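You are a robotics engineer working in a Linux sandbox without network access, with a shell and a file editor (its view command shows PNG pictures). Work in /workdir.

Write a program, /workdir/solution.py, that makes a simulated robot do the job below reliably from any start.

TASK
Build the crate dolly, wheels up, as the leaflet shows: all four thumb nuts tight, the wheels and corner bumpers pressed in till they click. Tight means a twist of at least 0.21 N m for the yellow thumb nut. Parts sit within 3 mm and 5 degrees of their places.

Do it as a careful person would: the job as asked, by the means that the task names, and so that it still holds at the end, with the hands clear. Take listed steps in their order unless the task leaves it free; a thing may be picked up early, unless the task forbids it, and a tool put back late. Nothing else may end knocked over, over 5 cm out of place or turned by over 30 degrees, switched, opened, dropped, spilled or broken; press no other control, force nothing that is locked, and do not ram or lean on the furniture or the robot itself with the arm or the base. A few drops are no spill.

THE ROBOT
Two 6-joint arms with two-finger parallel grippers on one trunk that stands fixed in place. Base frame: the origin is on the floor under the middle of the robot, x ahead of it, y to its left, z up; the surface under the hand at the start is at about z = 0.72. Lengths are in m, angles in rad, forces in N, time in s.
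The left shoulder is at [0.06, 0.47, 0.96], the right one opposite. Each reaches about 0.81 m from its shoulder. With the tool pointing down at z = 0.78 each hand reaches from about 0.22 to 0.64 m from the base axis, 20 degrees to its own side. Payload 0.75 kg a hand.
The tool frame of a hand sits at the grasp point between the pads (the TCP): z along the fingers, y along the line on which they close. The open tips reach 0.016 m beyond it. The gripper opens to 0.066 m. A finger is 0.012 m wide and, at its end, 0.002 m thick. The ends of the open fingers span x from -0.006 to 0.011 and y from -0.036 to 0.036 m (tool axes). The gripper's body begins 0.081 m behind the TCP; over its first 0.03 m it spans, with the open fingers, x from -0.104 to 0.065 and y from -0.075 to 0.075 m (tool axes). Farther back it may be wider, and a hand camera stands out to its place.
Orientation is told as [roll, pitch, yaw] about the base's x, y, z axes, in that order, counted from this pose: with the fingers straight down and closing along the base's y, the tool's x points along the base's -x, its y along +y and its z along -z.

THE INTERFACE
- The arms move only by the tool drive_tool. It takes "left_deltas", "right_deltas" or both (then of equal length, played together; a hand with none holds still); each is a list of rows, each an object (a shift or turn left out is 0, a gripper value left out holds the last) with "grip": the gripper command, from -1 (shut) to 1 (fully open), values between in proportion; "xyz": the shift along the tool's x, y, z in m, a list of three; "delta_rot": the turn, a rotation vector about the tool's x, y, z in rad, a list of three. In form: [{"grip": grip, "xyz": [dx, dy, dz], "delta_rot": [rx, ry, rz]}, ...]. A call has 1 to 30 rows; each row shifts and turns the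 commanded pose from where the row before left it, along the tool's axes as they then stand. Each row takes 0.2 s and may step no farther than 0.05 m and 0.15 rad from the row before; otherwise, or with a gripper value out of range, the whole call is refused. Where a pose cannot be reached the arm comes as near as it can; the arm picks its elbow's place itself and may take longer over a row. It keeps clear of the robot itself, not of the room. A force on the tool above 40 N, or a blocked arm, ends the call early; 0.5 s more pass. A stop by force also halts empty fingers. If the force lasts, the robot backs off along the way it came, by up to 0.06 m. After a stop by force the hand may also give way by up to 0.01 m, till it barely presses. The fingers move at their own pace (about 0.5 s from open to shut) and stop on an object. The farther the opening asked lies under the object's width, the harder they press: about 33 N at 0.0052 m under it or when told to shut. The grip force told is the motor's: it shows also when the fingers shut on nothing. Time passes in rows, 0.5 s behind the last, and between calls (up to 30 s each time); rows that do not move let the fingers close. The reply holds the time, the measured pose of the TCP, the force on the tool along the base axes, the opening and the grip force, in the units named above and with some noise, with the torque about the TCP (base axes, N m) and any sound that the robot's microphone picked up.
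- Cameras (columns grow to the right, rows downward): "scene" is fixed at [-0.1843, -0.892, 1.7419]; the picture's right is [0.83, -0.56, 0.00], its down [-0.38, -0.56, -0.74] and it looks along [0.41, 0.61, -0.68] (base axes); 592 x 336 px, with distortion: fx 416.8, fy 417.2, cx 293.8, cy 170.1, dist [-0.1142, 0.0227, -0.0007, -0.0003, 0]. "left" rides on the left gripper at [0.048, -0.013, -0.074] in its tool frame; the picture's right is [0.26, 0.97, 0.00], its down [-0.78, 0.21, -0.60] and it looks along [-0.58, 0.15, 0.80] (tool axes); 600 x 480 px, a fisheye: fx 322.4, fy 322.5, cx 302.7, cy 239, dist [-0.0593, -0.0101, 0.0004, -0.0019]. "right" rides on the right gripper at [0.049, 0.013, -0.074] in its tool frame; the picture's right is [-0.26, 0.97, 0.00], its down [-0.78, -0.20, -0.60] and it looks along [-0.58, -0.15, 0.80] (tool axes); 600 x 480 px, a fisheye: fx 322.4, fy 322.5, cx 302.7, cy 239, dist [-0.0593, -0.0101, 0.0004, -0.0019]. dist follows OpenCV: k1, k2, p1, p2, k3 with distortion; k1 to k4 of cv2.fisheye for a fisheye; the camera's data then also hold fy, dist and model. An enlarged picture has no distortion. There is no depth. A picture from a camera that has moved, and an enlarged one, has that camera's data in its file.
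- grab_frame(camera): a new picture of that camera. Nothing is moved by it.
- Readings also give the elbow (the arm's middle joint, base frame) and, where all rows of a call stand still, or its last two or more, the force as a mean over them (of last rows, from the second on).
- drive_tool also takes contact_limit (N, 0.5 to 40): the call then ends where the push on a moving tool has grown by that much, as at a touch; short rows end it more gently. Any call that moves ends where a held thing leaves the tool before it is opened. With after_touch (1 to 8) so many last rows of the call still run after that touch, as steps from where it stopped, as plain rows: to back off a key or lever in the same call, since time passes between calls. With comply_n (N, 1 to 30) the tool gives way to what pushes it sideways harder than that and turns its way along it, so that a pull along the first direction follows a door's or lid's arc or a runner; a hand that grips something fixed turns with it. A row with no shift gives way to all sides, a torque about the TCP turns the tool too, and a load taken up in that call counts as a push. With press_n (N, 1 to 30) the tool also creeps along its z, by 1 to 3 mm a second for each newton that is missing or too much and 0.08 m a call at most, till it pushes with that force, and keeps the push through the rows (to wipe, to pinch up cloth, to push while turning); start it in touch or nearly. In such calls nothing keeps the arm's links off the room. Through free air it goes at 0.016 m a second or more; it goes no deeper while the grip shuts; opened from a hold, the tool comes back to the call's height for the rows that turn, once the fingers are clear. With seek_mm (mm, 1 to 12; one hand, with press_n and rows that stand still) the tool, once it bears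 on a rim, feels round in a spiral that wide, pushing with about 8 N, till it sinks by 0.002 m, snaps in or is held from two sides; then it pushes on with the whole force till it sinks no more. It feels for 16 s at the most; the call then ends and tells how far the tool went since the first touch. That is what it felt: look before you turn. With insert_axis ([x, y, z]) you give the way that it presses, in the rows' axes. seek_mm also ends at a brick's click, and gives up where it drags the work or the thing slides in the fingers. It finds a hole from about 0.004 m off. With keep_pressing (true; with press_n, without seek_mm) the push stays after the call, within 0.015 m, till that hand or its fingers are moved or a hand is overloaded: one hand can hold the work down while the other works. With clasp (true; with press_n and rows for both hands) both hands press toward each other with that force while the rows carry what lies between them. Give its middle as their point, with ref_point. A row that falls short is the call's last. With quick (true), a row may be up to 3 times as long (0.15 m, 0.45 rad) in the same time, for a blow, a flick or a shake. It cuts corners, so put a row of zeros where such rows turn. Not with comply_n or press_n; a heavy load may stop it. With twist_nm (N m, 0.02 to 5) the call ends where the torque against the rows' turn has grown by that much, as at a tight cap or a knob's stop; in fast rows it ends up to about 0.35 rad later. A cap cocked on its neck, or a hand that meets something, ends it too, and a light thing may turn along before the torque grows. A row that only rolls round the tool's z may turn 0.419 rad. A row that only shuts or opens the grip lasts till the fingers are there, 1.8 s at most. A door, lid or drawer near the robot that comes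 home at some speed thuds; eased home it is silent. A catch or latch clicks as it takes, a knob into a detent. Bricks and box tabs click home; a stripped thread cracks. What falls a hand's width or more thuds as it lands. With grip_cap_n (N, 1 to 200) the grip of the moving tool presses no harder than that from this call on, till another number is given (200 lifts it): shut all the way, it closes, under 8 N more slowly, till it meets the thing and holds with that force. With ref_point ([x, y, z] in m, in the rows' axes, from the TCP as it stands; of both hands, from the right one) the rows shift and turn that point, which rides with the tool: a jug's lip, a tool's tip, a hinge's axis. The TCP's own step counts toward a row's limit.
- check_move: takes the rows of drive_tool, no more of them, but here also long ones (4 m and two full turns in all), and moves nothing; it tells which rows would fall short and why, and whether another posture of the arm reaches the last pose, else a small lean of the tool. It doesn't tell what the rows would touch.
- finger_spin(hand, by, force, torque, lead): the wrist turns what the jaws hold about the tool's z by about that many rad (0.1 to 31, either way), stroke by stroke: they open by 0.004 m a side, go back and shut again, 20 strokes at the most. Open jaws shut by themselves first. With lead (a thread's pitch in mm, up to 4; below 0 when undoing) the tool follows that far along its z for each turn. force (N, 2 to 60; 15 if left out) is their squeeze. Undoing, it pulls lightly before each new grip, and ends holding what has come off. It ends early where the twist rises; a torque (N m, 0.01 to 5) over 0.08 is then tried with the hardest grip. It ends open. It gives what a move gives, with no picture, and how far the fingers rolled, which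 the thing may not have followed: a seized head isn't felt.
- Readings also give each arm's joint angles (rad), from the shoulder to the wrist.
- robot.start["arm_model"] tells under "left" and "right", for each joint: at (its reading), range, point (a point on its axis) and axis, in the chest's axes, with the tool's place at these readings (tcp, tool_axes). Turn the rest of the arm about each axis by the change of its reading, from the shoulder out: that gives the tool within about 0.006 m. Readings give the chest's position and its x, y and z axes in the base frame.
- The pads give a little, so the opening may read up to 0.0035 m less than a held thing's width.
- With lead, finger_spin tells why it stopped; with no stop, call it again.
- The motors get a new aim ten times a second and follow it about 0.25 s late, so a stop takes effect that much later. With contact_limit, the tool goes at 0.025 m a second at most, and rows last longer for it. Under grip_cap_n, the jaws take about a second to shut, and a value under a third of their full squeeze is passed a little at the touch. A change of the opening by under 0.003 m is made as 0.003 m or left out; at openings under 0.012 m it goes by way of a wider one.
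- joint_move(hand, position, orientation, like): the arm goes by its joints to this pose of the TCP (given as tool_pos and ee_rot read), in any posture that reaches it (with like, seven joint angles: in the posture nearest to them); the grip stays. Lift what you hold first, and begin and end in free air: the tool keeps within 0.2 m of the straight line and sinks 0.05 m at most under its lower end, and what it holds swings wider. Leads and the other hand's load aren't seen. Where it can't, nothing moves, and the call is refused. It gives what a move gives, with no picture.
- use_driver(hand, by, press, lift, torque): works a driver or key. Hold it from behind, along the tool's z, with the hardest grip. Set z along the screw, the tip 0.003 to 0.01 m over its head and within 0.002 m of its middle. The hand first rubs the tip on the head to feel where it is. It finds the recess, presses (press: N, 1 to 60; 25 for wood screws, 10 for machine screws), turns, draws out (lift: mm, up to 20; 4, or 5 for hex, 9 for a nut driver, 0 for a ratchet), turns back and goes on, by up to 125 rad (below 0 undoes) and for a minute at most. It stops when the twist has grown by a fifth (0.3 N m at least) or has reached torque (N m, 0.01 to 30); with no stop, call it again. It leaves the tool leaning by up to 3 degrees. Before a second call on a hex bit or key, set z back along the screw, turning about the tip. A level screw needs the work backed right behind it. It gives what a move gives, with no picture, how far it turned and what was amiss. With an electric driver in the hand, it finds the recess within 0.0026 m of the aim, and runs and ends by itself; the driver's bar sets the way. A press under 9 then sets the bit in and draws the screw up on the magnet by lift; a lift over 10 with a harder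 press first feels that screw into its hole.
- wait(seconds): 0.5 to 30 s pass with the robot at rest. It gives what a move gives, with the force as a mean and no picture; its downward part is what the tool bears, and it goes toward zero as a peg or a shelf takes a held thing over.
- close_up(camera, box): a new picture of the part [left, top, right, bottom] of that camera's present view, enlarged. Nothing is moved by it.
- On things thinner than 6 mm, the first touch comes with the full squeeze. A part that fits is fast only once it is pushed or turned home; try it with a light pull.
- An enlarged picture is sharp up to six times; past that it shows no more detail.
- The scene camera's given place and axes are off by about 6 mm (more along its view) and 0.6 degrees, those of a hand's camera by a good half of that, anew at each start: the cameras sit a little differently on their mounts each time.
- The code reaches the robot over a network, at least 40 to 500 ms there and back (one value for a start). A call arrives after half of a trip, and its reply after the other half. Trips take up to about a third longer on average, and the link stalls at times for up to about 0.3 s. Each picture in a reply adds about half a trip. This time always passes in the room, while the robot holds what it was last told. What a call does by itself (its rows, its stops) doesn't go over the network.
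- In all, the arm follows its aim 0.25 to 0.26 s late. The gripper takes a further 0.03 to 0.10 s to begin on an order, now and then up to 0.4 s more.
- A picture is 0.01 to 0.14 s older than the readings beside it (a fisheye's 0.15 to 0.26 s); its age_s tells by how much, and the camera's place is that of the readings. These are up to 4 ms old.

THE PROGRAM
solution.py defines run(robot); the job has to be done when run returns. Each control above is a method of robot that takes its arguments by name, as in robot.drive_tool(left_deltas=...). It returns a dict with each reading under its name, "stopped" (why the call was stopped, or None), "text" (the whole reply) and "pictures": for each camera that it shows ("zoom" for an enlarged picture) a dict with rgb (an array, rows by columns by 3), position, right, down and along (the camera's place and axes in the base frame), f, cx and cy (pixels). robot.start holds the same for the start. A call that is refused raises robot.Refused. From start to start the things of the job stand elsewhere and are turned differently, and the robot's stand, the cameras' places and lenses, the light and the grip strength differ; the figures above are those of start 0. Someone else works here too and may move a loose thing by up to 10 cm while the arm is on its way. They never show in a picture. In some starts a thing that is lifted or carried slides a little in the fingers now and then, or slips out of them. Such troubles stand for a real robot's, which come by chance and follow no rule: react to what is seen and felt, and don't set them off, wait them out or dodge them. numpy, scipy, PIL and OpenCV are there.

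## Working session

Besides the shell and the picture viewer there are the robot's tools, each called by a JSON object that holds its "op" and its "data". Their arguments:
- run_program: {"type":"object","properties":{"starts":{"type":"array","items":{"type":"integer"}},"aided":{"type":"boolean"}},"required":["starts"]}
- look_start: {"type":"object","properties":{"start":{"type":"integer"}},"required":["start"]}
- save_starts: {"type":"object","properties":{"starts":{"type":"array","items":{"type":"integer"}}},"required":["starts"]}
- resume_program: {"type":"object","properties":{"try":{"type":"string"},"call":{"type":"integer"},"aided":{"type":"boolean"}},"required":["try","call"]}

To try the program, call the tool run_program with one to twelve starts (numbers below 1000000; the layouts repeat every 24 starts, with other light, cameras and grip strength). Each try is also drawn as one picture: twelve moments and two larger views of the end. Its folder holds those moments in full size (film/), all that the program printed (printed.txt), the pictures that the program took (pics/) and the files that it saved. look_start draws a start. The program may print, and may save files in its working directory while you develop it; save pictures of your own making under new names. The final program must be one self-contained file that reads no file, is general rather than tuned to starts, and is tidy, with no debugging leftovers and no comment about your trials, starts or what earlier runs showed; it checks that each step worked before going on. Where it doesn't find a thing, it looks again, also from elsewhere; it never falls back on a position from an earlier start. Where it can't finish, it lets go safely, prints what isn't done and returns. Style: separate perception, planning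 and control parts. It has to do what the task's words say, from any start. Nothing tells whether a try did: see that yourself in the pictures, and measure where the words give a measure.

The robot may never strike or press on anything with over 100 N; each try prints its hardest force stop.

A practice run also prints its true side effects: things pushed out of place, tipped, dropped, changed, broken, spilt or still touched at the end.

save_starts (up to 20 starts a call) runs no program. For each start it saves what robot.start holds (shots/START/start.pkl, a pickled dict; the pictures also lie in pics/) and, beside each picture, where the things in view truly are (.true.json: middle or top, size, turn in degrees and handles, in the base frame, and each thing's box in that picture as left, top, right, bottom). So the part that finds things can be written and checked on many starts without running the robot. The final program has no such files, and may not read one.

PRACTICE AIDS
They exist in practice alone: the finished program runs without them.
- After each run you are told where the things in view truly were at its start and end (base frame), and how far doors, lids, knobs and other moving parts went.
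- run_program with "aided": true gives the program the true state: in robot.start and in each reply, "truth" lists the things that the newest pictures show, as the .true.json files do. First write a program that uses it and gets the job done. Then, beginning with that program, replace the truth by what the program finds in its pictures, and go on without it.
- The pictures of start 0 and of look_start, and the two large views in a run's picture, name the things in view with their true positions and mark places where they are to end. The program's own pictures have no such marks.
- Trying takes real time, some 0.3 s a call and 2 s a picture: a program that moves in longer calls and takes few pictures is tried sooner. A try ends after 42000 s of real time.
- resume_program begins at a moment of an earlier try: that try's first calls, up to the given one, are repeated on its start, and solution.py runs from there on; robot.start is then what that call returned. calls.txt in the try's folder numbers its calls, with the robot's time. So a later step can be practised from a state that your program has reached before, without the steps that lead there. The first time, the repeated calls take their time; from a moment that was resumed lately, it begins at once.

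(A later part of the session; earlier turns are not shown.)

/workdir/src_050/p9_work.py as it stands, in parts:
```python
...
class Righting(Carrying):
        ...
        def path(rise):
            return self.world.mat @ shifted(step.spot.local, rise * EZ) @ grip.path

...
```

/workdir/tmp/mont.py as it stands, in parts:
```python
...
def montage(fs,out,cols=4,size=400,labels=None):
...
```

{"op": "run_program", "data": {"starts": [201,202,203,204,205,206,207,208,209,210]}}

```text
start 201: the program ran to its end; ended at 1948 s after 1271 calls; force stops 0; side effects: none; picture: runs/050_start201/film.png
truly, at the start (base frame, m): dolly brace middle [0.307, 0.142, 0.74], turned -90.0 degrees; dolly brace middle [0.307, -0.202, 0.74], turned -90.0 degrees; wheel fork middle [0.416, 0.228, 0.747], turned -90.0 degrees; wheel fork middle [0.543, 0.228, 0.747], turned -90.0 degrees; wheel fork middle [0.439, -0.271, 0.747], turned 84.0 degrees; wheel fork middle [0.557, -0.275, 0.747], turned 77.0 degrees; yellow thumb nut middle [0.368, 0.352, 0.734], turned -64.0 degrees; dolly wheel middle [0.403, 0.434, 0.739], turned 92.0 degrees; corner bumper middle [0.251, 0.202, 0.73], turned 154.0 degrees; yellow thumb nut middle [0.273, 0.431, 0.728], turned -73.0 degrees; dolly wheel middle [0.504, 0.29, 0.745], turned 20.0 degrees; corner bumper middle [0.524, 0.368, 0.736], turned 135.0 degrees; yellow thumb nut middle [0.373, -0.336, 0.734], turned 96.0 degrees; dolly wheel middle [0.457, -0.358, 0.751], turned -90.0 degrees; corner bumper middle [0.323, -0.482, 0.73], turned 171.0 degrees; yellow thumb nut middle [0.584, -0.412, 0.734], turned -97.0 degrees
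truly, at the end (base frame, m): dolly brace middle [0.547, -0.034, 0.746], turned -91.0 degrees; dolly brace middle [0.414, -0.033, 0.746], turned -91.0 degrees; wheel fork middle [0.417, 0.074, 0.771], turned 179.0 degrees; wheel fork middle [0.549, 0.072, 0.771], turned 179.0 degrees; wheel fork middle [0.546, -0.141, 0.771], turned -1.0 degrees; wheel fork middle [0.414, -0.139, 0.771], turned -1.0 degrees; yellow thumb nut middle [0.416, 0.04, 0.761], turned 155.0 degrees; dolly wheel middle [0.417, 0.103, 0.784], turned 179.0 degrees; corner bumper middle [0.371, 0.155, 0.753], turned 110.0 degrees; yellow thumb nut middle [0.548, 0.038, 0.761], turned 115.0 degrees; dolly wheel middle [0.549, 0.1, 0.784], turned 179.0 degrees; corner bumper middle [0.595, 0.153, 0.753], turned -60.0 degrees; yellow thumb nut middle [0.546, -0.106, 0.761], turned -160.0 degrees; dolly wheel middle [0.545, -0.17, 0.784], turned -1.0 degrees; corner bumper middle [0.367, -0.219, 0.753], turned -93.0 degrees; yellow thumb nut middle [0.414, -0.104, 0.761], turned 60.0 degrees
The dolly is built.
The far left nut was tightened with 0.49 N m.
The far right nut was tightened with 0.48 N m.
The near left nut was tightened with 0.46 N m.
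The near right nut was tightened with 0.47 N m.
Setback (1 x): the near right nut does not run home.

start 202: the program ran to its end; ended at 2433 s after 1366 calls; force stops 0; side effects: none; picture: runs/050_start202/film.png
truly, at the start (base frame, m): dolly brace middle [0.407, 0.042, 0.74], turned -90.0 degrees; dolly brace middle [0.407, -0.302, 0.74], turned -90.0 degrees; wheel fork middle [0.587, 0.384, 0.741], turned 9.0 degrees; wheel fork middle [0.642, 0.128, 0.747], turned -90.0 degrees; wheel fork middle [0.515, -0.388, 0.747], turned -90.0 degrees; wheel fork middle [0.648, -0.389, 0.747], turned 63.0 degrees; yellow thumb nut middle [0.386, 0.259, 0.734], turned 166.0 degrees; dolly wheel middle [0.531, 0.139, 0.745], turned -83.0 degrees; corner bumper middle [0.443, 0.336, 0.73], turned 55.0 degrees; yellow thumb nut middle [0.502, 0.212, 0.734], turned 102.0 degrees; dolly wheel middle [0.647, 0.198, 0.751], turned -90.0 degrees; corner bumper middle [0.647, 0.263, 0.736], turned -90.0 degrees; yellow thumb nut middle [0.36, -0.379, 0.728], turned -175.0 degrees; dolly wheel middle [0.557, -0.458, 0.751], turned -90.0 degrees; corner bumper middle [0.638, -0.583, 0.73], turned 179.0 degrees; yellow thumb nut middle [0.725, -0.579, 0.728], turned -12.0 degrees
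truly, at the end (base frame, m): dolly brace middle [0.517, -0.129, 0.746], turned -90.0 degrees; dolly brace middle [0.649, -0.129, 0.746], turned 90.0 degrees; wheel fork middle [0.517, -0.023, 0.771], turned 180.0 degrees; wheel fork middle [0.65, -0.023, 0.771], turned 180.0 degrees; wheel fork middle [0.649, -0.235, 0.771], turned 0.0 degrees; wheel fork middle [0.517, -0.235, 0.771], turned 0.0 degrees; yellow thumb nut middle [0.649, -0.057, 0.761], turned 133.0 degrees; dolly wheel middle [0.65, 0.005, 0.784], turned -1.0 degrees; corner bumper middle [0.471, 0.059, 0.753], turned -34.0 degrees; yellow thumb nut middle [0.517, -0.057, 0.761], turned 66.0 degrees; dolly wheel middle [0.517, 0.006, 0.784], turned 180.0 degrees; corner bumper middle [0.695, 0.058, 0.753], turned -166.0 degrees; yellow thumb nut middle [0.648, -0.201, 0.761], turned 2.0 degrees; dolly wheel middle [0.649, -0.264, 0.784], turned 0.0 degrees; corner bumper middle [0.47, -0.315, 0.753], turned -106.0 degrees; yellow thumb nut middle [0.516, -0.2, 0.761], turned -44.0 degrees
The dolly is built.
The far left nut was tightened with 0.45 N m.
The far right nut was tightened with 0.47 N m.
The near left nut was tightened with 0.48 N m.
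The near right nut was tightened with 0.48 N m.
Setback (1 x): the wheel is no longer there.

start 203: the program ran to its end; ended at 2078 s after 1171 calls; force stops 0; side effects: none; picture: runs/050_start203/film.png
truly, at the start (base frame, m): dolly brace middle [0.307, 0.142, 0.74], turned -90.0 degrees; dolly brace middle [0.307, -0.202, 0.74], turned -90.0 degrees; wheel fork middle [0.415, 0.228, 0.747], turned -90.0 degrees; wheel fork middle [0.542, 0.228, 0.747], turned -90.0 degrees; wheel fork middle [0.41, -0.306, 0.747], turned 92.0 degrees; wheel fork middle [0.542, -0.288, 0.747], turned -90.0 degrees; yellow thumb nut middle [0.292, 0.359, 0.734], turned -82.0 degrees; dolly wheel middle [0.405, 0.299, 0.745], turned -161.0 degrees; corner bumper middle [0.46, 0.404, 0.734], turned 79.0 degrees; yellow thumb nut middle [0.319, 0.437, 0.728], turned -122.0 degrees; dolly wheel middle [0.547, 0.298, 0.751], turned -90.0 degrees; corner bumper middle [0.568, 0.362, 0.736], turned -150.0 degrees; yellow thumb nut middle [0.377, -0.355, 0.734], turned -90.0 degrees; dolly wheel middle [0.457, -0.358, 0.751], turned -90.0 degrees; corner bumper middle [0.414, -0.436, 0.736], turned -15.0 degrees; yellow thumb nut middle [0.603, -0.428, 0.734], turned -15.0 degrees
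truly, at the end (base frame, m): dolly brace middle [0.551, -0.031, 0.746], turned -90.0 degrees; dolly brace middle [0.418, -0.03, 0.746], turned -90.0 degrees; wheel fork middle [0.418, 0.076, 0.771], turned 180.0 degrees; wheel fork middle [0.55, 0.075, 0.771], turned 180.0 degrees; wheel fork middle [0.417, -0.137, 0.771], turned 0.0 degrees; wheel fork middle [0.55, -0.138, 0.771], turned 0.0 degrees; yellow thumb nut middle [0.55, 0.041, 0.761], turned 120.0 degrees; dolly wheel middle [0.418, 0.104, 0.784], turned -179.0 degrees; corner bumper middle [0.372, 0.156, 0.753], turned -59.0 degrees; yellow thumb nut middle [0.418, 0.041, 0.761], turned -53.0 degrees; dolly wheel middle [0.55, 0.104, 0.784], turned 180.0 degrees; corner bumper middle [0.596, 0.156, 0.753], turned 136.0 degrees; yellow thumb nut middle [0.418, -0.103, 0.761], turned 16.0 degrees; dolly wheel middle [0.55, -0.167, 0.784], turned -1.0 degrees; corner bumper middle [0.372, -0.218, 0.753], turned 28.0 degrees; yellow thumb nut middle [0.55, -0.103, 0.761], turned -40.0 degrees
The dolly is built.
The far left nut was tightened with 0.51 N m.
The far right nut was tightened with 0.50 N m.
The near left nut was tightened with 0.53 N m.
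The near right nut was tightened with 0.51 N m.
Setback (1 x): stopped in row 5 (left hand): the held thing left the tool.

start 204: the program ran to its end; ended at 1953 s after 1269 calls; force stops 0; side effects: none; picture: runs/050_start204/film.png
truly, at the start (base frame, m): dolly brace middle [0.357, 0.192, 0.74], turned -90.0 degrees; dolly brace middle [0.357, -0.152, 0.74], turned -90.0 degrees; wheel fork middle [0.466, 0.278, 0.747], turned -90.0 degrees; wheel fork middle [0.593, 0.278, 0.747], turned -90.0 degrees; wheel fork middle [0.465, -0.238, 0.747], turned -90.0 degrees; wheel fork middle [0.592, -0.238, 0.747], turned -90.0 degrees; yellow thumb nut middle [0.398, 0.513, 0.728], turned -110.0 degrees; dolly wheel middle [0.474, 0.347, 0.745], turned 110.0 degrees; corner bumper middle [0.346, 0.428, 0.736], turned -5.0 degrees; yellow thumb nut middle [0.485, 0.518, 0.728], turned 97.0 degrees; dolly wheel middle [0.63, 0.343, 0.745], turned -29.0 degrees; corner bumper middle [0.597, 0.413, 0.736], turned -90.0 degrees; yellow thumb nut middle [0.446, -0.309, 0.734], turned 55.0 degrees; dolly wheel middle [0.507, -0.308, 0.751], turned -90.0 degrees; corner bumper middle [0.68, -0.343, 0.734], turned -48.0 degrees; yellow thumb nut middle [0.34, -0.433, 0.728], turned 125.0 degrees
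truly, at the end (base frame, m): dolly brace middle [0.467, 0.02, 0.746], turned -90.0 degrees; dolly brace middle [0.599, 0.02, 0.746], turned -90.0 degrees; wheel fork middle [0.6, 0.126, 0.771], turned 180.0 degrees; wheel fork middle [0.468, 0.126, 0.771], turned 180.0 degrees; wheel fork middle [0.599, -0.087, 0.771], turned 0.0 degrees; wheel fork middle [0.467, -0.087, 0.771], turned 0.0 degrees; yellow thumb nut middle [0.467, 0.092, 0.761], turned 113.0 degrees; dolly wheel middle [0.6, 0.154, 0.784], turned 180.0 degrees; corner bumper middle [0.421, 0.207, 0.753], turned -63.0 degrees; yellow thumb nut middle [0.599, 0.091, 0.761], turned 42.0 degrees; dolly wheel middle [0.468, 0.155, 0.784], turned 180.0 degrees; corner bumper middle [0.645, 0.206, 0.753], turned 135.0 degrees; yellow thumb nut middle [0.598, -0.053, 0.761], turned 131.0 degrees; dolly wheel middle [0.599, -0.115, 0.784], turned 0.0 degrees; corner bumper middle [0.42, -0.167, 0.753], turned -140.0 degrees; yellow thumb nut middle [0.466, -0.052, 0.761], turned -83.0 degrees
The dolly is built.
The far left nut was tightened with 0.42 N m.
The far right nut was tightened with 0.44 N m.
The near left nut was tightened with 0.55 N m.
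The near right nut was tightened with 0.49 N m.
Setback (1 x): the near right bumper does not go on.

start 205: the program ran to its end; ended at 1778 s after 1167 calls; force stops 0; side effects: none; picture: runs/050_start205/film.png
truly, at the start (base frame, m): dolly brace middle [0.307, 0.042, 0.74], turned -90.0 degrees; dolly brace middle [0.307, -0.302, 0.74], turned -90.0 degrees; wheel fork middle [0.421, 0.298, 0.746], turned -75.0 degrees; wheel fork middle [0.542, 0.128, 0.747], turned -90.0 degrees; wheel fork middle [0.415, -0.388, 0.747], turned -90.0 degrees; wheel fork middle [0.542, -0.388, 0.747], turned -90.0 degrees; yellow thumb nut middle [0.241, 0.14, 0.728], turned 41.0 degrees; dolly wheel middle [0.374, 0.204, 0.745], turned -138.0 degrees; corner bumper middle [0.297, 0.283, 0.736], turned -161.0 degrees; yellow thumb nut middle [0.623, 0.349, 0.728], turned -74.0 degrees; dolly wheel middle [0.549, 0.185, 0.745], turned -84.0 degrees; corner bumper middle [0.547, 0.263, 0.736], turned -90.0 degrees; yellow thumb nut middle [0.377, -0.455, 0.734], turned -90.0 degrees; dolly wheel middle [0.457, -0.458, 0.751], turned -90.0 degrees; corner bumper middle [0.294, -0.495, 0.736], turned 80.0 degrees; yellow thumb nut middle [0.482, -0.558, 0.731], turned 110.0 degrees
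truly, at the end (base frame, m): dolly brace middle [0.549, -0.13, 0.746], turned -90.0 degrees; dolly brace middle [0.415, -0.131, 0.746], turned 90.0 degrees; wheel fork middle [0.548, -0.024, 0.771], turned -180.0 degrees; wheel fork middle [0.416, -0.024, 0.771], turned 180.0 degrees; wheel fork middle [0.417, -0.236, 0.771], turned 0.0 degrees; wheel fork middle [0.549, -0.237, 0.771], turned 0.0 degrees; yellow thumb nut middle [0.548, -0.058, 0.761], turned -155.0 degrees; dolly wheel middle [0.548, 0.004, 0.784], turned 180.0 degrees; corner bumper middle [0.369, 0.056, 0.753], turned 152.0 degrees; yellow thumb nut middle [0.416, -0.058, 0.761], turned 54.0 degrees; dolly wheel middle [0.416, 0.004, 0.784], turned -180.0 degrees; corner bumper middle [0.593, 0.057, 0.753], turned 167.0 degrees; yellow thumb nut middle [0.548, -0.202, 0.761], turned -7.0 degrees; dolly wheel middle [0.549, -0.265, 0.784], turned -180.0 degrees; corner bumper middle [0.37, -0.318, 0.753], turned 125.0 degrees; yellow thumb nut middle [0.416, -0.202, 0.761], turned -176.0 degrees
The dolly is built.
The far left nut was tightened with 0.48 N m.
The far right nut was tightened with 0.49 N m.
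The near left nut was tightened with 0.48 N m.
The near right nut was tightened with 0.46 N m.

start 206: the program ran to its end; ended at 2419 s after 1338 calls; force stops 0; side effects: none; picture: runs/050_start206/film.png
truly, at the start (base frame, m): dolly brace middle [0.407, 0.192, 0.74], turned -90.0 degrees; dolly brace middle [0.407, -0.152, 0.74], turned -90.0 degrees; wheel fork middle [0.516, 0.278, 0.747], turned -90.0 degrees; wheel fork middle [0.643, 0.278, 0.747], turned -90.0 degrees; wheel fork middle [0.515, -0.238, 0.747], turned -90.0 degrees; wheel fork middle [0.642, -0.238, 0.747], turned -90.0 degrees; yellow thumb nut middle [0.526, 0.346, 0.734], turned -148.0 degrees; dolly wheel middle [0.471, 0.484, 0.739], turned -30.0 degrees; corner bumper middle [0.622, 0.5, 0.73], turned -177.0 degrees; yellow thumb nut middle [0.443, 0.407, 0.734], turned 170.0 degrees; dolly wheel middle [0.706, 0.418, 0.745], turned -80.0 degrees; corner bumper middle [0.705, 0.336, 0.736], turned -85.0 degrees; yellow thumb nut middle [0.477, -0.305, 0.734], turned -90.0 degrees; dolly wheel middle [0.557, -0.308, 0.751], turned -90.0 degrees; corner bumper middle [0.745, -0.333, 0.73], turned -61.0 degrees; yellow thumb nut middle [0.417, -0.434, 0.728], turned -68.0 degrees
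truly, at the end (base frame, m): dolly brace middle [0.517, 0.02, 0.746], turned -90.0 degrees; dolly brace middle [0.65, 0.02, 0.746], turned -90.0 degrees; wheel fork middle [0.651, 0.126, 0.771], turned 180.0 degrees; wheel fork middle [0.519, 0.126, 0.771], turned 180.0 degrees; wheel fork middle [0.65, -0.087, 0.771], turned 0.0 degrees; wheel fork middle [0.517, -0.086, 0.771], turned 0.0 degrees; yellow thumb nut middle [0.65, 0.092, 0.761], turned 40.0 degrees; dolly wheel middle [0.519, 0.155, 0.784], turned 179.0 degrees; corner bumper middle [0.696, 0.206, 0.753], turned 111.0 degrees; yellow thumb nut middle [0.518, 0.092, 0.761], turned -13.0 degrees; dolly wheel middle [0.651, 0.154, 0.784], turned 180.0 degrees; corner bumper middle [0.472, 0.207, 0.753], turned -166.0 degrees; yellow thumb nut middle [0.517, -0.052, 0.761], turned -61.0 degrees; dolly wheel middle [0.65, -0.115, 0.784], turned 0.0 degrees; corner bumper middle [0.471, -0.167, 0.753], turned -135.0 degrees; yellow thumb nut middle [0.649, -0.052, 0.761], turned 47.0 degrees
The dolly is built.
The far left nut was tightened with 0.52 N m.
The far right nut was tightened with 0.54 N m.
The near left nut was tightened with 0.47 N m.
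The near right nut was tightened with 0.44 N m.
Setback (1 x): the nut is no longer there.
Setback (1 x): the near right bumper does not go on.

start 207: the program ran to its end; ended at 1842 s after 1193 calls; force stops 0; side effects: none; picture: runs/050_start207/film.png
truly, at the start (base frame, m): dolly brace middle [0.357, 0.192, 0.74], turned -90.0 degrees; dolly brace middle [0.357, -0.152, 0.74], turned -90.0 degrees; wheel fork middle [0.466, 0.278, 0.747], turned -90.0 degrees; wheel fork middle [0.593, 0.278, 0.747], turned -90.0 degrees; wheel fork middle [0.465, -0.238, 0.747], turned -90.0 degrees; wheel fork middle [0.592, -0.238, 0.747], turned -90.0 degrees; yellow thumb nut middle [0.337, 0.425, 0.734], turned -161.0 degrees; dolly wheel middle [0.566, 0.515, 0.739], turned -155.0 degrees; corner bumper middle [0.372, 0.49, 0.73], turned -11.0 degrees; yellow thumb nut middle [0.297, 0.333, 0.728], turned -100.0 degrees; dolly wheel middle [0.567, 0.391, 0.745], turned 136.0 degrees; corner bumper middle [0.669, 0.376, 0.736], turned 176.0 degrees; yellow thumb nut middle [0.41, -0.288, 0.734], turned -19.0 degrees; dolly wheel middle [0.472, -0.302, 0.745], turned -169.0 degrees; corner bumper middle [0.446, -0.428, 0.73], turned -51.0 degrees; yellow thumb nut middle [0.672, -0.422, 0.728], turned 48.0 degrees
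truly, at the end (base frame, m): dolly brace middle [0.467, 0.019, 0.746], turned -90.0 degrees; dolly brace middle [0.598, 0.019, 0.746], turned -90.0 degrees; wheel fork middle [0.599, 0.126, 0.771], turned 180.0 degrees; wheel fork middle [0.467, 0.125, 0.771], turned -180.0 degrees; wheel fork middle [0.598, -0.087, 0.771], turned 0.0 degrees; wheel fork middle [0.467, -0.087, 0.771], turned 0.0 degrees; yellow thumb nut middle [0.466, 0.092, 0.761], turned 45.0 degrees; dolly wheel middle [0.467, 0.154, 0.784], turned -180.0 degrees; corner bumper middle [0.644, 0.206, 0.753], turned -147.0 degrees; yellow thumb nut middle [0.598, 0.091, 0.761], turned 105.0 degrees; dolly wheel middle [0.599, 0.154, 0.784], turned -180.0 degrees; corner bumper middle [0.42, 0.207, 0.753], turned 63.0 degrees; yellow thumb nut middle [0.598, -0.053, 0.761], turned -93.0 degrees; dolly wheel middle [0.598, -0.116, 0.784], turned -180.0 degrees; corner bumper middle [0.42, -0.167, 0.753], turned -94.0 degrees; yellow thumb nut middle [0.466, -0.052, 0.761], turned 93.0 degrees
The dolly is built.
The far left nut was tightened with 0.50 N m.
The far right nut was tightened with 0.45 N m.
The near left nut was tightened with 0.52 N m.
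The near right nut was tightened with 0.48 N m.

start 208: the program ran to its end; ended at 1868 s after 1237 calls; force stops 0; side effects: none; picture: runs/050_start208/film.png
truly, at the start (base frame, m): dolly brace middle [0.357, 0.192, 0.74], turned -90.0 degrees; dolly brace middle [0.357, -0.152, 0.74], turned -90.0 degrees; wheel fork middle [0.466, 0.278, 0.747], turned -90.0 degrees; wheel fork middle [0.625, 0.481, 0.744], turned 41.0 degrees; wheel fork middle [0.465, -0.238, 0.747], turned -90.0 degrees; wheel fork middle [0.611, -0.237, 0.747], turned 92.0 degrees; yellow thumb nut middle [0.381, 0.52, 0.728], turned -175.0 degrees; dolly wheel middle [0.506, 0.393, 0.745], turned -72.0 degrees; corner bumper middle [0.35, 0.393, 0.736], turned 2.0 degrees; yellow thumb nut middle [0.482, 0.486, 0.728], turned 30.0 degrees; dolly wheel middle [0.576, 0.304, 0.745], turned -65.0 degrees; corner bumper middle [0.66, 0.358, 0.736], turned 139.0 degrees; yellow thumb nut middle [0.427, -0.305, 0.734], turned -90.0 degrees; dolly wheel middle [0.507, -0.308, 0.751], turned -90.0 degrees; corner bumper middle [0.592, -0.41, 0.734], turned -166.0 degrees; yellow thumb nut middle [0.444, -0.426, 0.728], turned -159.0 degrees
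truly, at the end (base frame, m): dolly brace middle [0.466, 0.02, 0.746], turned -90.0 degrees; dolly brace middle [0.598, 0.019, 0.746], turned -90.0 degrees; wheel fork middle [0.466, 0.127, 0.771], turned -180.0 degrees; wheel fork middle [0.598, 0.126, 0.771], turned 180.0 degrees; wheel fork middle [0.598, -0.086, 0.771], turned 0.0 degrees; wheel fork middle [0.466, -0.086, 0.771], turned 0.0 degrees; dolly wheel middle [0.466, 0.155, 0.784], turned 180.0 degrees; corner bumper middle [0.644, 0.206, 0.753], turned -118.0 degrees; yellow thumb nut middle [0.598, 0.091, 0.761], turned 27.0 degrees; dolly wheel middle [0.599, 0.154, 0.784], turned 179.0 degrees; corner bumper middle [0.42, 0.207, 0.753], turned -116.0 degrees; yellow thumb nut middle [0.597, -0.053, 0.761], turned 22.0 degrees; dolly wheel middle [0.466, -0.115, 0.784], turned 0.0 degrees; corner bumper middle [0.419, -0.167, 0.753], turned -135.0 degrees; yellow thumb nut middle [0.465, -0.052, 0.761], turned -64.0 degrees; dolly wheel middle [0.598, -0.115, 0.784], turned 0.0 degrees
The dolly is built.
The far left nut was tightened with 0.48 N m.
The far right nut was tightened with 0.48 N m.
The near left nut was tightened with 0.57 N m.
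The near right nut was tightened with 0.45 N m.

start 209: the program ran to its end; ended at 2192 s after 1386 calls; force stops 0; side effects: none; picture: runs/050_start209/film.png
truly, at the start (base frame, m): dolly brace middle [0.307, 0.142, 0.74], turned -90.0 degrees; dolly brace middle [0.307, -0.202, 0.74], turned -90.0 degrees; wheel fork middle [0.393, 0.327, 0.747], turned -75.0 degrees; wheel fork middle [0.543, 0.228, 0.747], turned -90.0 degrees; wheel fork middle [0.415, -0.288, 0.747], turned -90.0 degrees; wheel fork middle [0.6, -0.276, 0.747], turned -82.0 degrees; yellow thumb nut middle [0.248, 0.139, 0.728], turned 165.0 degrees; dolly wheel middle [0.464, 0.435, 0.739], turned -12.0 degrees; corner bumper middle [0.267, 0.415, 0.73], turned 19.0 degrees; yellow thumb nut middle [0.33, 0.429, 0.728], turned 175.0 degrees; dolly wheel middle [0.509, 0.29, 0.745], turned -29.0 degrees; corner bumper middle [0.592, 0.311, 0.736], turned 3.0 degrees; yellow thumb nut middle [0.377, -0.355, 0.734], turned -90.0 degrees; dolly wheel middle [0.626, -0.36, 0.741], turned 0.0 degrees; corner bumper middle [0.368, -0.482, 0.73], turned 103.0 degrees; yellow thumb nut middle [0.29, -0.432, 0.734], turned 77.0 degrees
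truly, at the end (base frame, m): dolly brace middle [0.55, -0.03, 0.746], turned -90.0 degrees; dolly brace middle [0.417, -0.03, 0.746], turned -90.0 degrees; wheel fork middle [0.549, 0.077, 0.771], turned 179.0 degrees; wheel fork middle [0.418, 0.076, 0.771], turned -180.0 degrees; wheel fork middle [0.55, -0.137, 0.771], turned 0.0 degrees; wheel fork middle [0.418, -0.136, 0.771], turned 0.0 degrees; yellow thumb nut middle [0.55, 0.043, 0.761], turned -137.0 degrees; dolly wheel middle [0.418, 0.105, 0.784], turned -179.0 degrees; corner bumper middle [0.371, 0.157, 0.753], turned 3.0 degrees; yellow thumb nut middle [0.418, 0.042, 0.761], turned 26.0 degrees; dolly wheel middle [0.549, 0.106, 0.784], turned 179.0 degrees; corner bumper middle [0.595, 0.158, 0.753], turned -2.0 degrees; yellow thumb nut middle [0.55, -0.101, 0.761], turned -1.0 degrees; dolly wheel middle [0.55, -0.165, 0.784], turned -180.0 degrees; corner bumper middle [0.372, -0.217, 0.753], turned 120.0 degrees; yellow thumb nut middle [0.418, -0.102, 0.761], turned -115.0 degrees
truly, parts that move: barcode reader clear key slides from 0 (shut) to 2 (open) mm: -0 at the start, -0 to -0 on the way, -0 at the end; barcode reader power key slides from 0 (shut) to 2 (open) mm: -0 at the start, -0 to -0 on the way, -0 at the end; left full carton flap turns from 0 (shut) to 190 (open) degrees: 243 at the start, 243 to 243 on the way, 243 at the end
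The dolly is built.
The far left nut was tightened with 0.45 N m.
The far right nut was tightened with 0.44 N m.
The near left nut was tightened with 0.42 N m.
The near right nut was tightened with 0.44 N m.
Setback (1 x): the nut is no longer there.

start 210: the program ran to its end; ended at 2636 s after 1678 calls; force stops 0; side effects: none; picture: runs/050_start210/film.png
truly, at the start (base frame, m): dolly brace middle [0.407, 0.242, 0.74], turned -90.0 degrees; dolly brace middle [0.407, -0.102, 0.74], turned -90.0 degrees; wheel fork middle [0.43, 0.483, 0.747], turned -69.0 degrees; wheel fork middle [0.643, 0.328, 0.747], turned -90.0 degrees; wheel fork middle [0.515, -0.188, 0.747], turned -90.0 degrees; wheel fork middle [0.642, -0.188, 0.747], turned -90.0 degrees; yellow thumb nut middle [0.347, 0.402, 0.728], turned 9.0 degrees; dolly wheel middle [0.634, 0.565, 0.739], turned -77.0 degrees; corner bumper middle [0.533, 0.439, 0.736], turned 16.0 degrees; yellow thumb nut middle [0.348, 0.205, 0.728], turned -158.0 degrees; dolly wheel middle [0.694, 0.389, 0.745], turned -42.0 degrees; corner bumper middle [0.629, 0.457, 0.736], turned -90.0 degrees; yellow thumb nut middle [0.462, -0.237, 0.734], turned 80.0 degrees; dolly wheel middle [0.557, -0.258, 0.751], turned -90.0 degrees; corner bumper middle [0.584, -0.359, 0.735], turned 19.0 degrees; yellow thumb nut middle [0.495, -0.382, 0.728], turned 65.0 degrees
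truly, at the end (base frame, m): dolly brace middle [0.515, 0.071, 0.746], turned -90.0 degrees; dolly brace middle [0.645, 0.071, 0.746], turned -90.0 degrees; wheel fork middle [0.647, 0.177, 0.771], turned -180.0 degrees; wheel fork middle [0.514, 0.176, 0.771], turned -180.0 degrees; wheel fork middle [0.514, -0.036, 0.771], turned 0.0 degrees; wheel fork middle [0.647, -0.035, 0.771], turned 0.0 degrees; yellow thumb nut middle [0.514, 0.142, 0.761], turned 174.0 degrees; dolly wheel middle [0.514, 0.205, 0.784], turned -180.0 degrees; corner bumper middle [0.692, 0.257, 0.753], turned -135.0 degrees; yellow thumb nut middle [0.646, 0.142, 0.761], turned -27.0 degrees; dolly wheel middle [0.647, 0.205, 0.784], turned 0.0 degrees; corner bumper middle [0.468, 0.257, 0.753], turned 179.0 degrees; yellow thumb nut middle [0.646, -0.002, 0.761], turned 71.0 degrees; dolly wheel middle [0.647, -0.064, 0.784], turned 180.0 degrees; corner bumper middle [0.468, -0.117, 0.753], turned 44.0 degrees; yellow thumb nut middle [0.514, -0.002, 0.761], turned 76.0 degrees
The dolly is built.
The far left nut was tightened with 0.54 N m.
The far right nut was tightened with 0.47 N m.
The near left nut was tightened with 0.50 N m.
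The near right nut was tightened with 0.47 N m.
Setback (1 x): the fork is no longer there.
Setback (1 x): the bumper has slid too far in the hand.
Setback (1 x): the near right bumper does not go on.
```

```bash
cd /workdir && cmp solution.py tmp/final_050.py && echo same && wc -l solution.py && ls runs | grep '^050' && ls runs/050_start201 && ls runs/050_start201/film && ls runs/050_start201/pics | tail -8 && tail -5 runs/050_start201/printed.txt
```

```text
same
3510 solution.py
050_start201
050_start202
050_start203
050_start204
050_start205
050_start206
050_start207
050_start208
050_start209
050_start210
calls.txt
film
film.png
pics
printed.txt
solution.py
00_0s.png
01_62s.png
02_115s.png
03_186s.png
04_298s.png
05_455s.png
06_697s.png
07_861s.png
08_1062s.png
09_1307s.png
10_1610s.png
11_1948s.png
980_right.json
980_right.png
987_right.json
987_right.png
989_right.json
989_right.png
997_right.json
997_right.png
The far left nut was tightened with 0.49 N m.
The far right nut was tightened with 0.48 N m.
The near left nut was tightened with 0.46 N m.
The near right nut was tightened with 0.47 N m.
Setback (1 x): the near right nut does not run home.
```

```bash
cd /workdir/tmp && cat mont.py && python3 -c "
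from PIL import Image
import glob
for f in sorted(glob.glob('/workdir/runs/050_start201/*.png'))+sorted(glob.glob('/workdir/runs/050_start201/film/*.png')):
    print(f, Image.open(f).size)
"
```

```text
import sys,cv2,glob,numpy as np,os
def montage(fs,out,cols=4,size=400,labels=None):
    ims=[]
    for k,f in enumerate(fs):
        i=cv2.imread(f) if isinstance(f,str) else f
        s=size/max(i.shape[:2]); i=cv2.resize(i,None,fx=s,fy=s,interpolation=cv2.INTER_AREA if s<1 else cv2.INTER_CUBIC)
        o=np.zeros((size,size,3),np.uint8); o[:i.shape[0],:i.shape[1]]=i[:size,:size]
        lab=labels[k] if labels else (os.path.basename(f)[:-4] if isinstance(f,str) else str(k))
        cv2.putText(o,lab,(3,14),0,0.5,(0,255,0),1); ims.append(o)
    while len(ims)%cols: ims.append(np.zeros_like(ims[0]))
    cv2.imwrite(out,np.vstack([np.hstack(ims[i:i+cols]) for i in range(0,len(ims),cols)]))
if __name__=='__main__':
    run=glob.glob(f'/workdir/runs/{sys.argv[1]}*')[0]
    ns=[]
    for a in sys.argv[4:]:
        ns+= list(range(int(a.split('-')[0]),int(a.split('-')[1])+1)) if '-' in a else [int(a)]
    fs=[f for n in ns for f in sorted(glob.glob(f'{run}/pics/{n:03d}_*.png'))]
    montage(fs,'/workdir/tmp/a.png',int(sys.argv[2]),int(sys.argv[3]))
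/workdir/runs/050_start201/film.png (1280, 1000)
/workdir/runs/050_start201/film/00_0s.png (640, 400)
/workdir/runs/050_start201/film/01_62s.png (640, 400)
/workdir/runs/050_start201/film/02_115s.png (640, 400)
/workdir/runs/050_start201/film/03_186s.png (640, 400)
/workdir/runs/050_start201/film/04_298s.png (640, 400)
/workdir/runs/050_start201/film/05_455s.png (640, 400)
/workdir/runs/050_start201/film/06_697s.png (640, 400)
/workdir/runs/050_start201/film/07_861s.png (640, 400)
/workdir/runs/050_start201/film/08_1062s.png (640, 400)
/workdir/runs/050_start201/film/09_1307s.png (640, 400)
/workdir/runs/050_start201/film/10_1610s.png (640, 400)
/workdir/runs/050_start201/film/11_1948s.png (640, 400)
```

View /workdir/runs/050_start201/film.png

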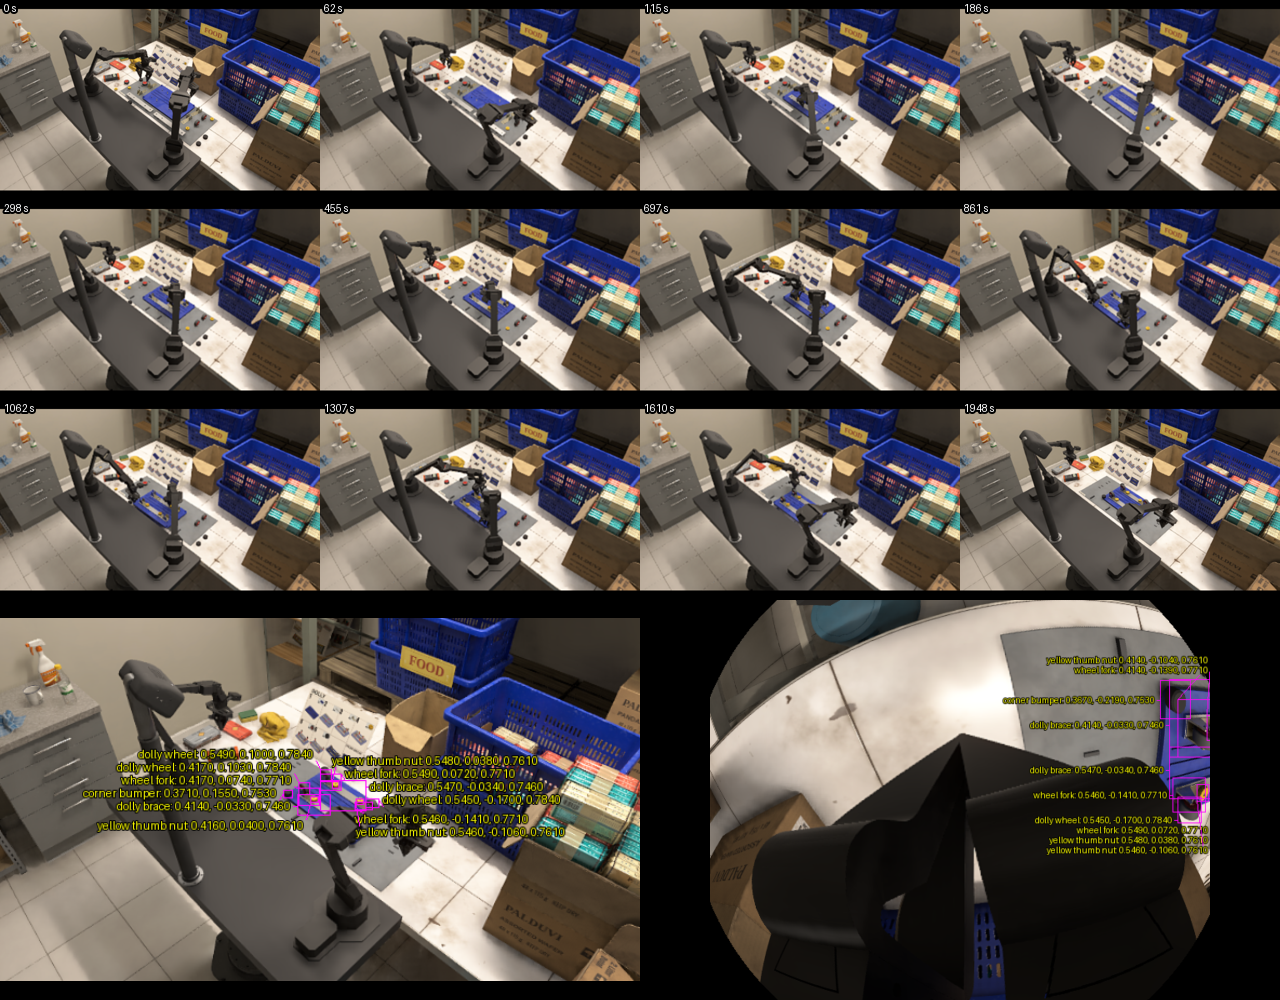

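```bash
cd /workdir && for n in 201 202 203 204 205 206 207 208 209 210; do echo "== $n"; cat runs/050_start$n/printed.txt; cmp solution.py runs/050_start$n/solution.py; done
```

```text
== 201
The dolly is built.
The far left nut was tightened with 0.49 N m.
The far right nut was tightened with 0.48 N m.
The near left nut was tightened with 0.46 N m.
The near right nut was tightened with 0.47 N m.
Setback (1 x): the near right nut does not run home.
== 202
The dolly is built.
The far left nut was tightened with 0.45 N m.
The far right nut was tightened with 0.47 N m.
The near left nut was tightened with 0.48 N m.
The near right nut was tightened with 0.48 N m.
Setback (1 x): the wheel is no longer there.
== 203
The dolly is built.
The far left nut was tightened with 0.51 N m.
The far right nut was tightened with 0.50 N m.
The near left nut was tightened with 0.53 N m.
The near right nut was tightened with 0.51 N m.
Setback (1 x): stopped in row 5 (left hand): the held thing left the tool.
== 204
The dolly is built.
The far left nut was tightened with 0.42 N m.
The far right nut was tightened with 0.44 N m.
The near left nut was tightened with 0.55 N m.
The near right nut was tightened with 0.49 N m.
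Setback (1 x): the near right bumper does not go on.
== 205
The dolly is built.
The far left nut was tightened with 0.48 N m.
The far right nut was tightened with 0.49 N m.
The near left nut was tightened with 0.48 N m.
The near right nut was tightened with 0.46 N m.
== 206
The dolly is built.
The far left nut was tightened with 0.52 N m.
The far right nut was tightened with 0.54 N m.
The near left nut was tightened with 0.47 N m.
The near right nut was tightened with 0.44 N m.
Setback (1 x): the nut is no longer there.
Setback (1 x): the near right bumper does not go on.
== 207
The dolly is built.
The far left nut was tightened with 0.50 N m.
The far right nut was tightened with 0.45 N m.
The near left nut was tightened with 0.52 N m.
The near right nut was tightened with 0.48 N m.
== 208
The dolly is built.
The far left nut was tightened with 0.48 N m.
The far right nut was tightened with 0.48 N m.
The near left nut was tightened with 0.57 N m.
The near right nut was tightened with 0.45 N m.
== 209
The dolly is built.
The far left nut was tightened with 0.45 N m.
The far right nut was tightened with 0.44 N m.
The near left nut was tightened with 0.42 N m.
The near right nut was tightened with 0.44 N m.
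Setback (1 x): the nut is no longer there.
== 210
The dolly is built.
The far left nut was tightened with 0.54 N m.
The far right nut was tightened with 0.47 N m.
The near left nut was tightened with 0.50 N m.
The near right nut was tightened with 0.47 N m.
Setback (1 x): the fork is no longer there.
Setback (1 x): the bumper has slid too far in the hand.
Setback (1 x): the near right bumper does not go on.
```

```bash
cd /workdir/tmp && tail -14 ../runs/050_start201/calls.txt | cut -c1-160 && python3 -c "
import glob,os,cv2
from mont import montage
def last(n,k):
    fs=sorted(glob.glob(f'/workdir/runs/050_start{n}/pics/*.png'),key=lambda f:int(os.path.basename(f).split('_')[0]))
    return fs[-k:]
for n in range(201,211): print(n,[os.path.basename(f) for f in last(n,6)])
montage(last(201,12),'a.png',4,400)
ims=[];labs=[]
for n in range(201,211):
    f=sorted(glob.glob(f'/workdir/runs/050_start{n}/film/*.png'))[-1]
    ims.append(cv2.imread(f)[80:330,190:470]);labs.append(str(n))
montage(ims,'b.png',4,450,labs)
"
```

```text
1258 1925.8 s drive_tool
1259 1925.9 s grab_frame
1260 1927.7 s drive_tool
1261 1933.1 s drive_tool
1262 1933.2 s grab_frame
1263 1934.6 s drive_tool
1264 1936.0 s drive_tool
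1265 1937.0 s drive_tool
1266 1938.0 s drive_tool
1267 1939.0 s drive_tool
1268 1939.9 s drive_tool
1269 1941.2 s drive_tool
1270 1942.8 s drive_tool
1271 1948.2 s drive_tool
201 ['1305_right.png', '1311_right.png', '1313_right.png', '1323_right.png', '1326_right.png', '1329_right.png']
202 ['1399_left.png', '1408_left.png', '1410_left.png', '1420_left.png', '1423_left.png', '1426_left.png']
203 ['1211_left.png', '1219_left.png', '1221_left.png', '1226_left.png', '1229_left.png', '1232_left.png']
204 ['1304_right.png', '1310_right.png', '1312_right.png', '1321_right.png', '1324_right.png', '1327_right.png']
205 ['1204_right.png', '1210_right.png', '1212_right.png', '1217_right.png', '1220_right.png', '1223_right.png']
206 ['1378_right.png', '1388_right.png', '1390_right.png', '1395_right.png', '1398_right.png', '1401_right.png']
207 ['1221_left.png', '1230_left.png', '1232_left.png', '1242_left.png', '1245_left.png', '1250_left.png']
208 ['1270_left.png', '1280_left.png', '1282_left.png', '1289_left.png', '1292_left.png', '1295_left.png']
209 ['1415_left.png', '1426_left.png', '1428_left.png', '1438_left.png', '1441_left.png', '1446_left.png']
210 ['1719_right.png', '1726_right.png', '1728_right.png', '1737_right.png', '1740_right.png', '1743_right.png']
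```

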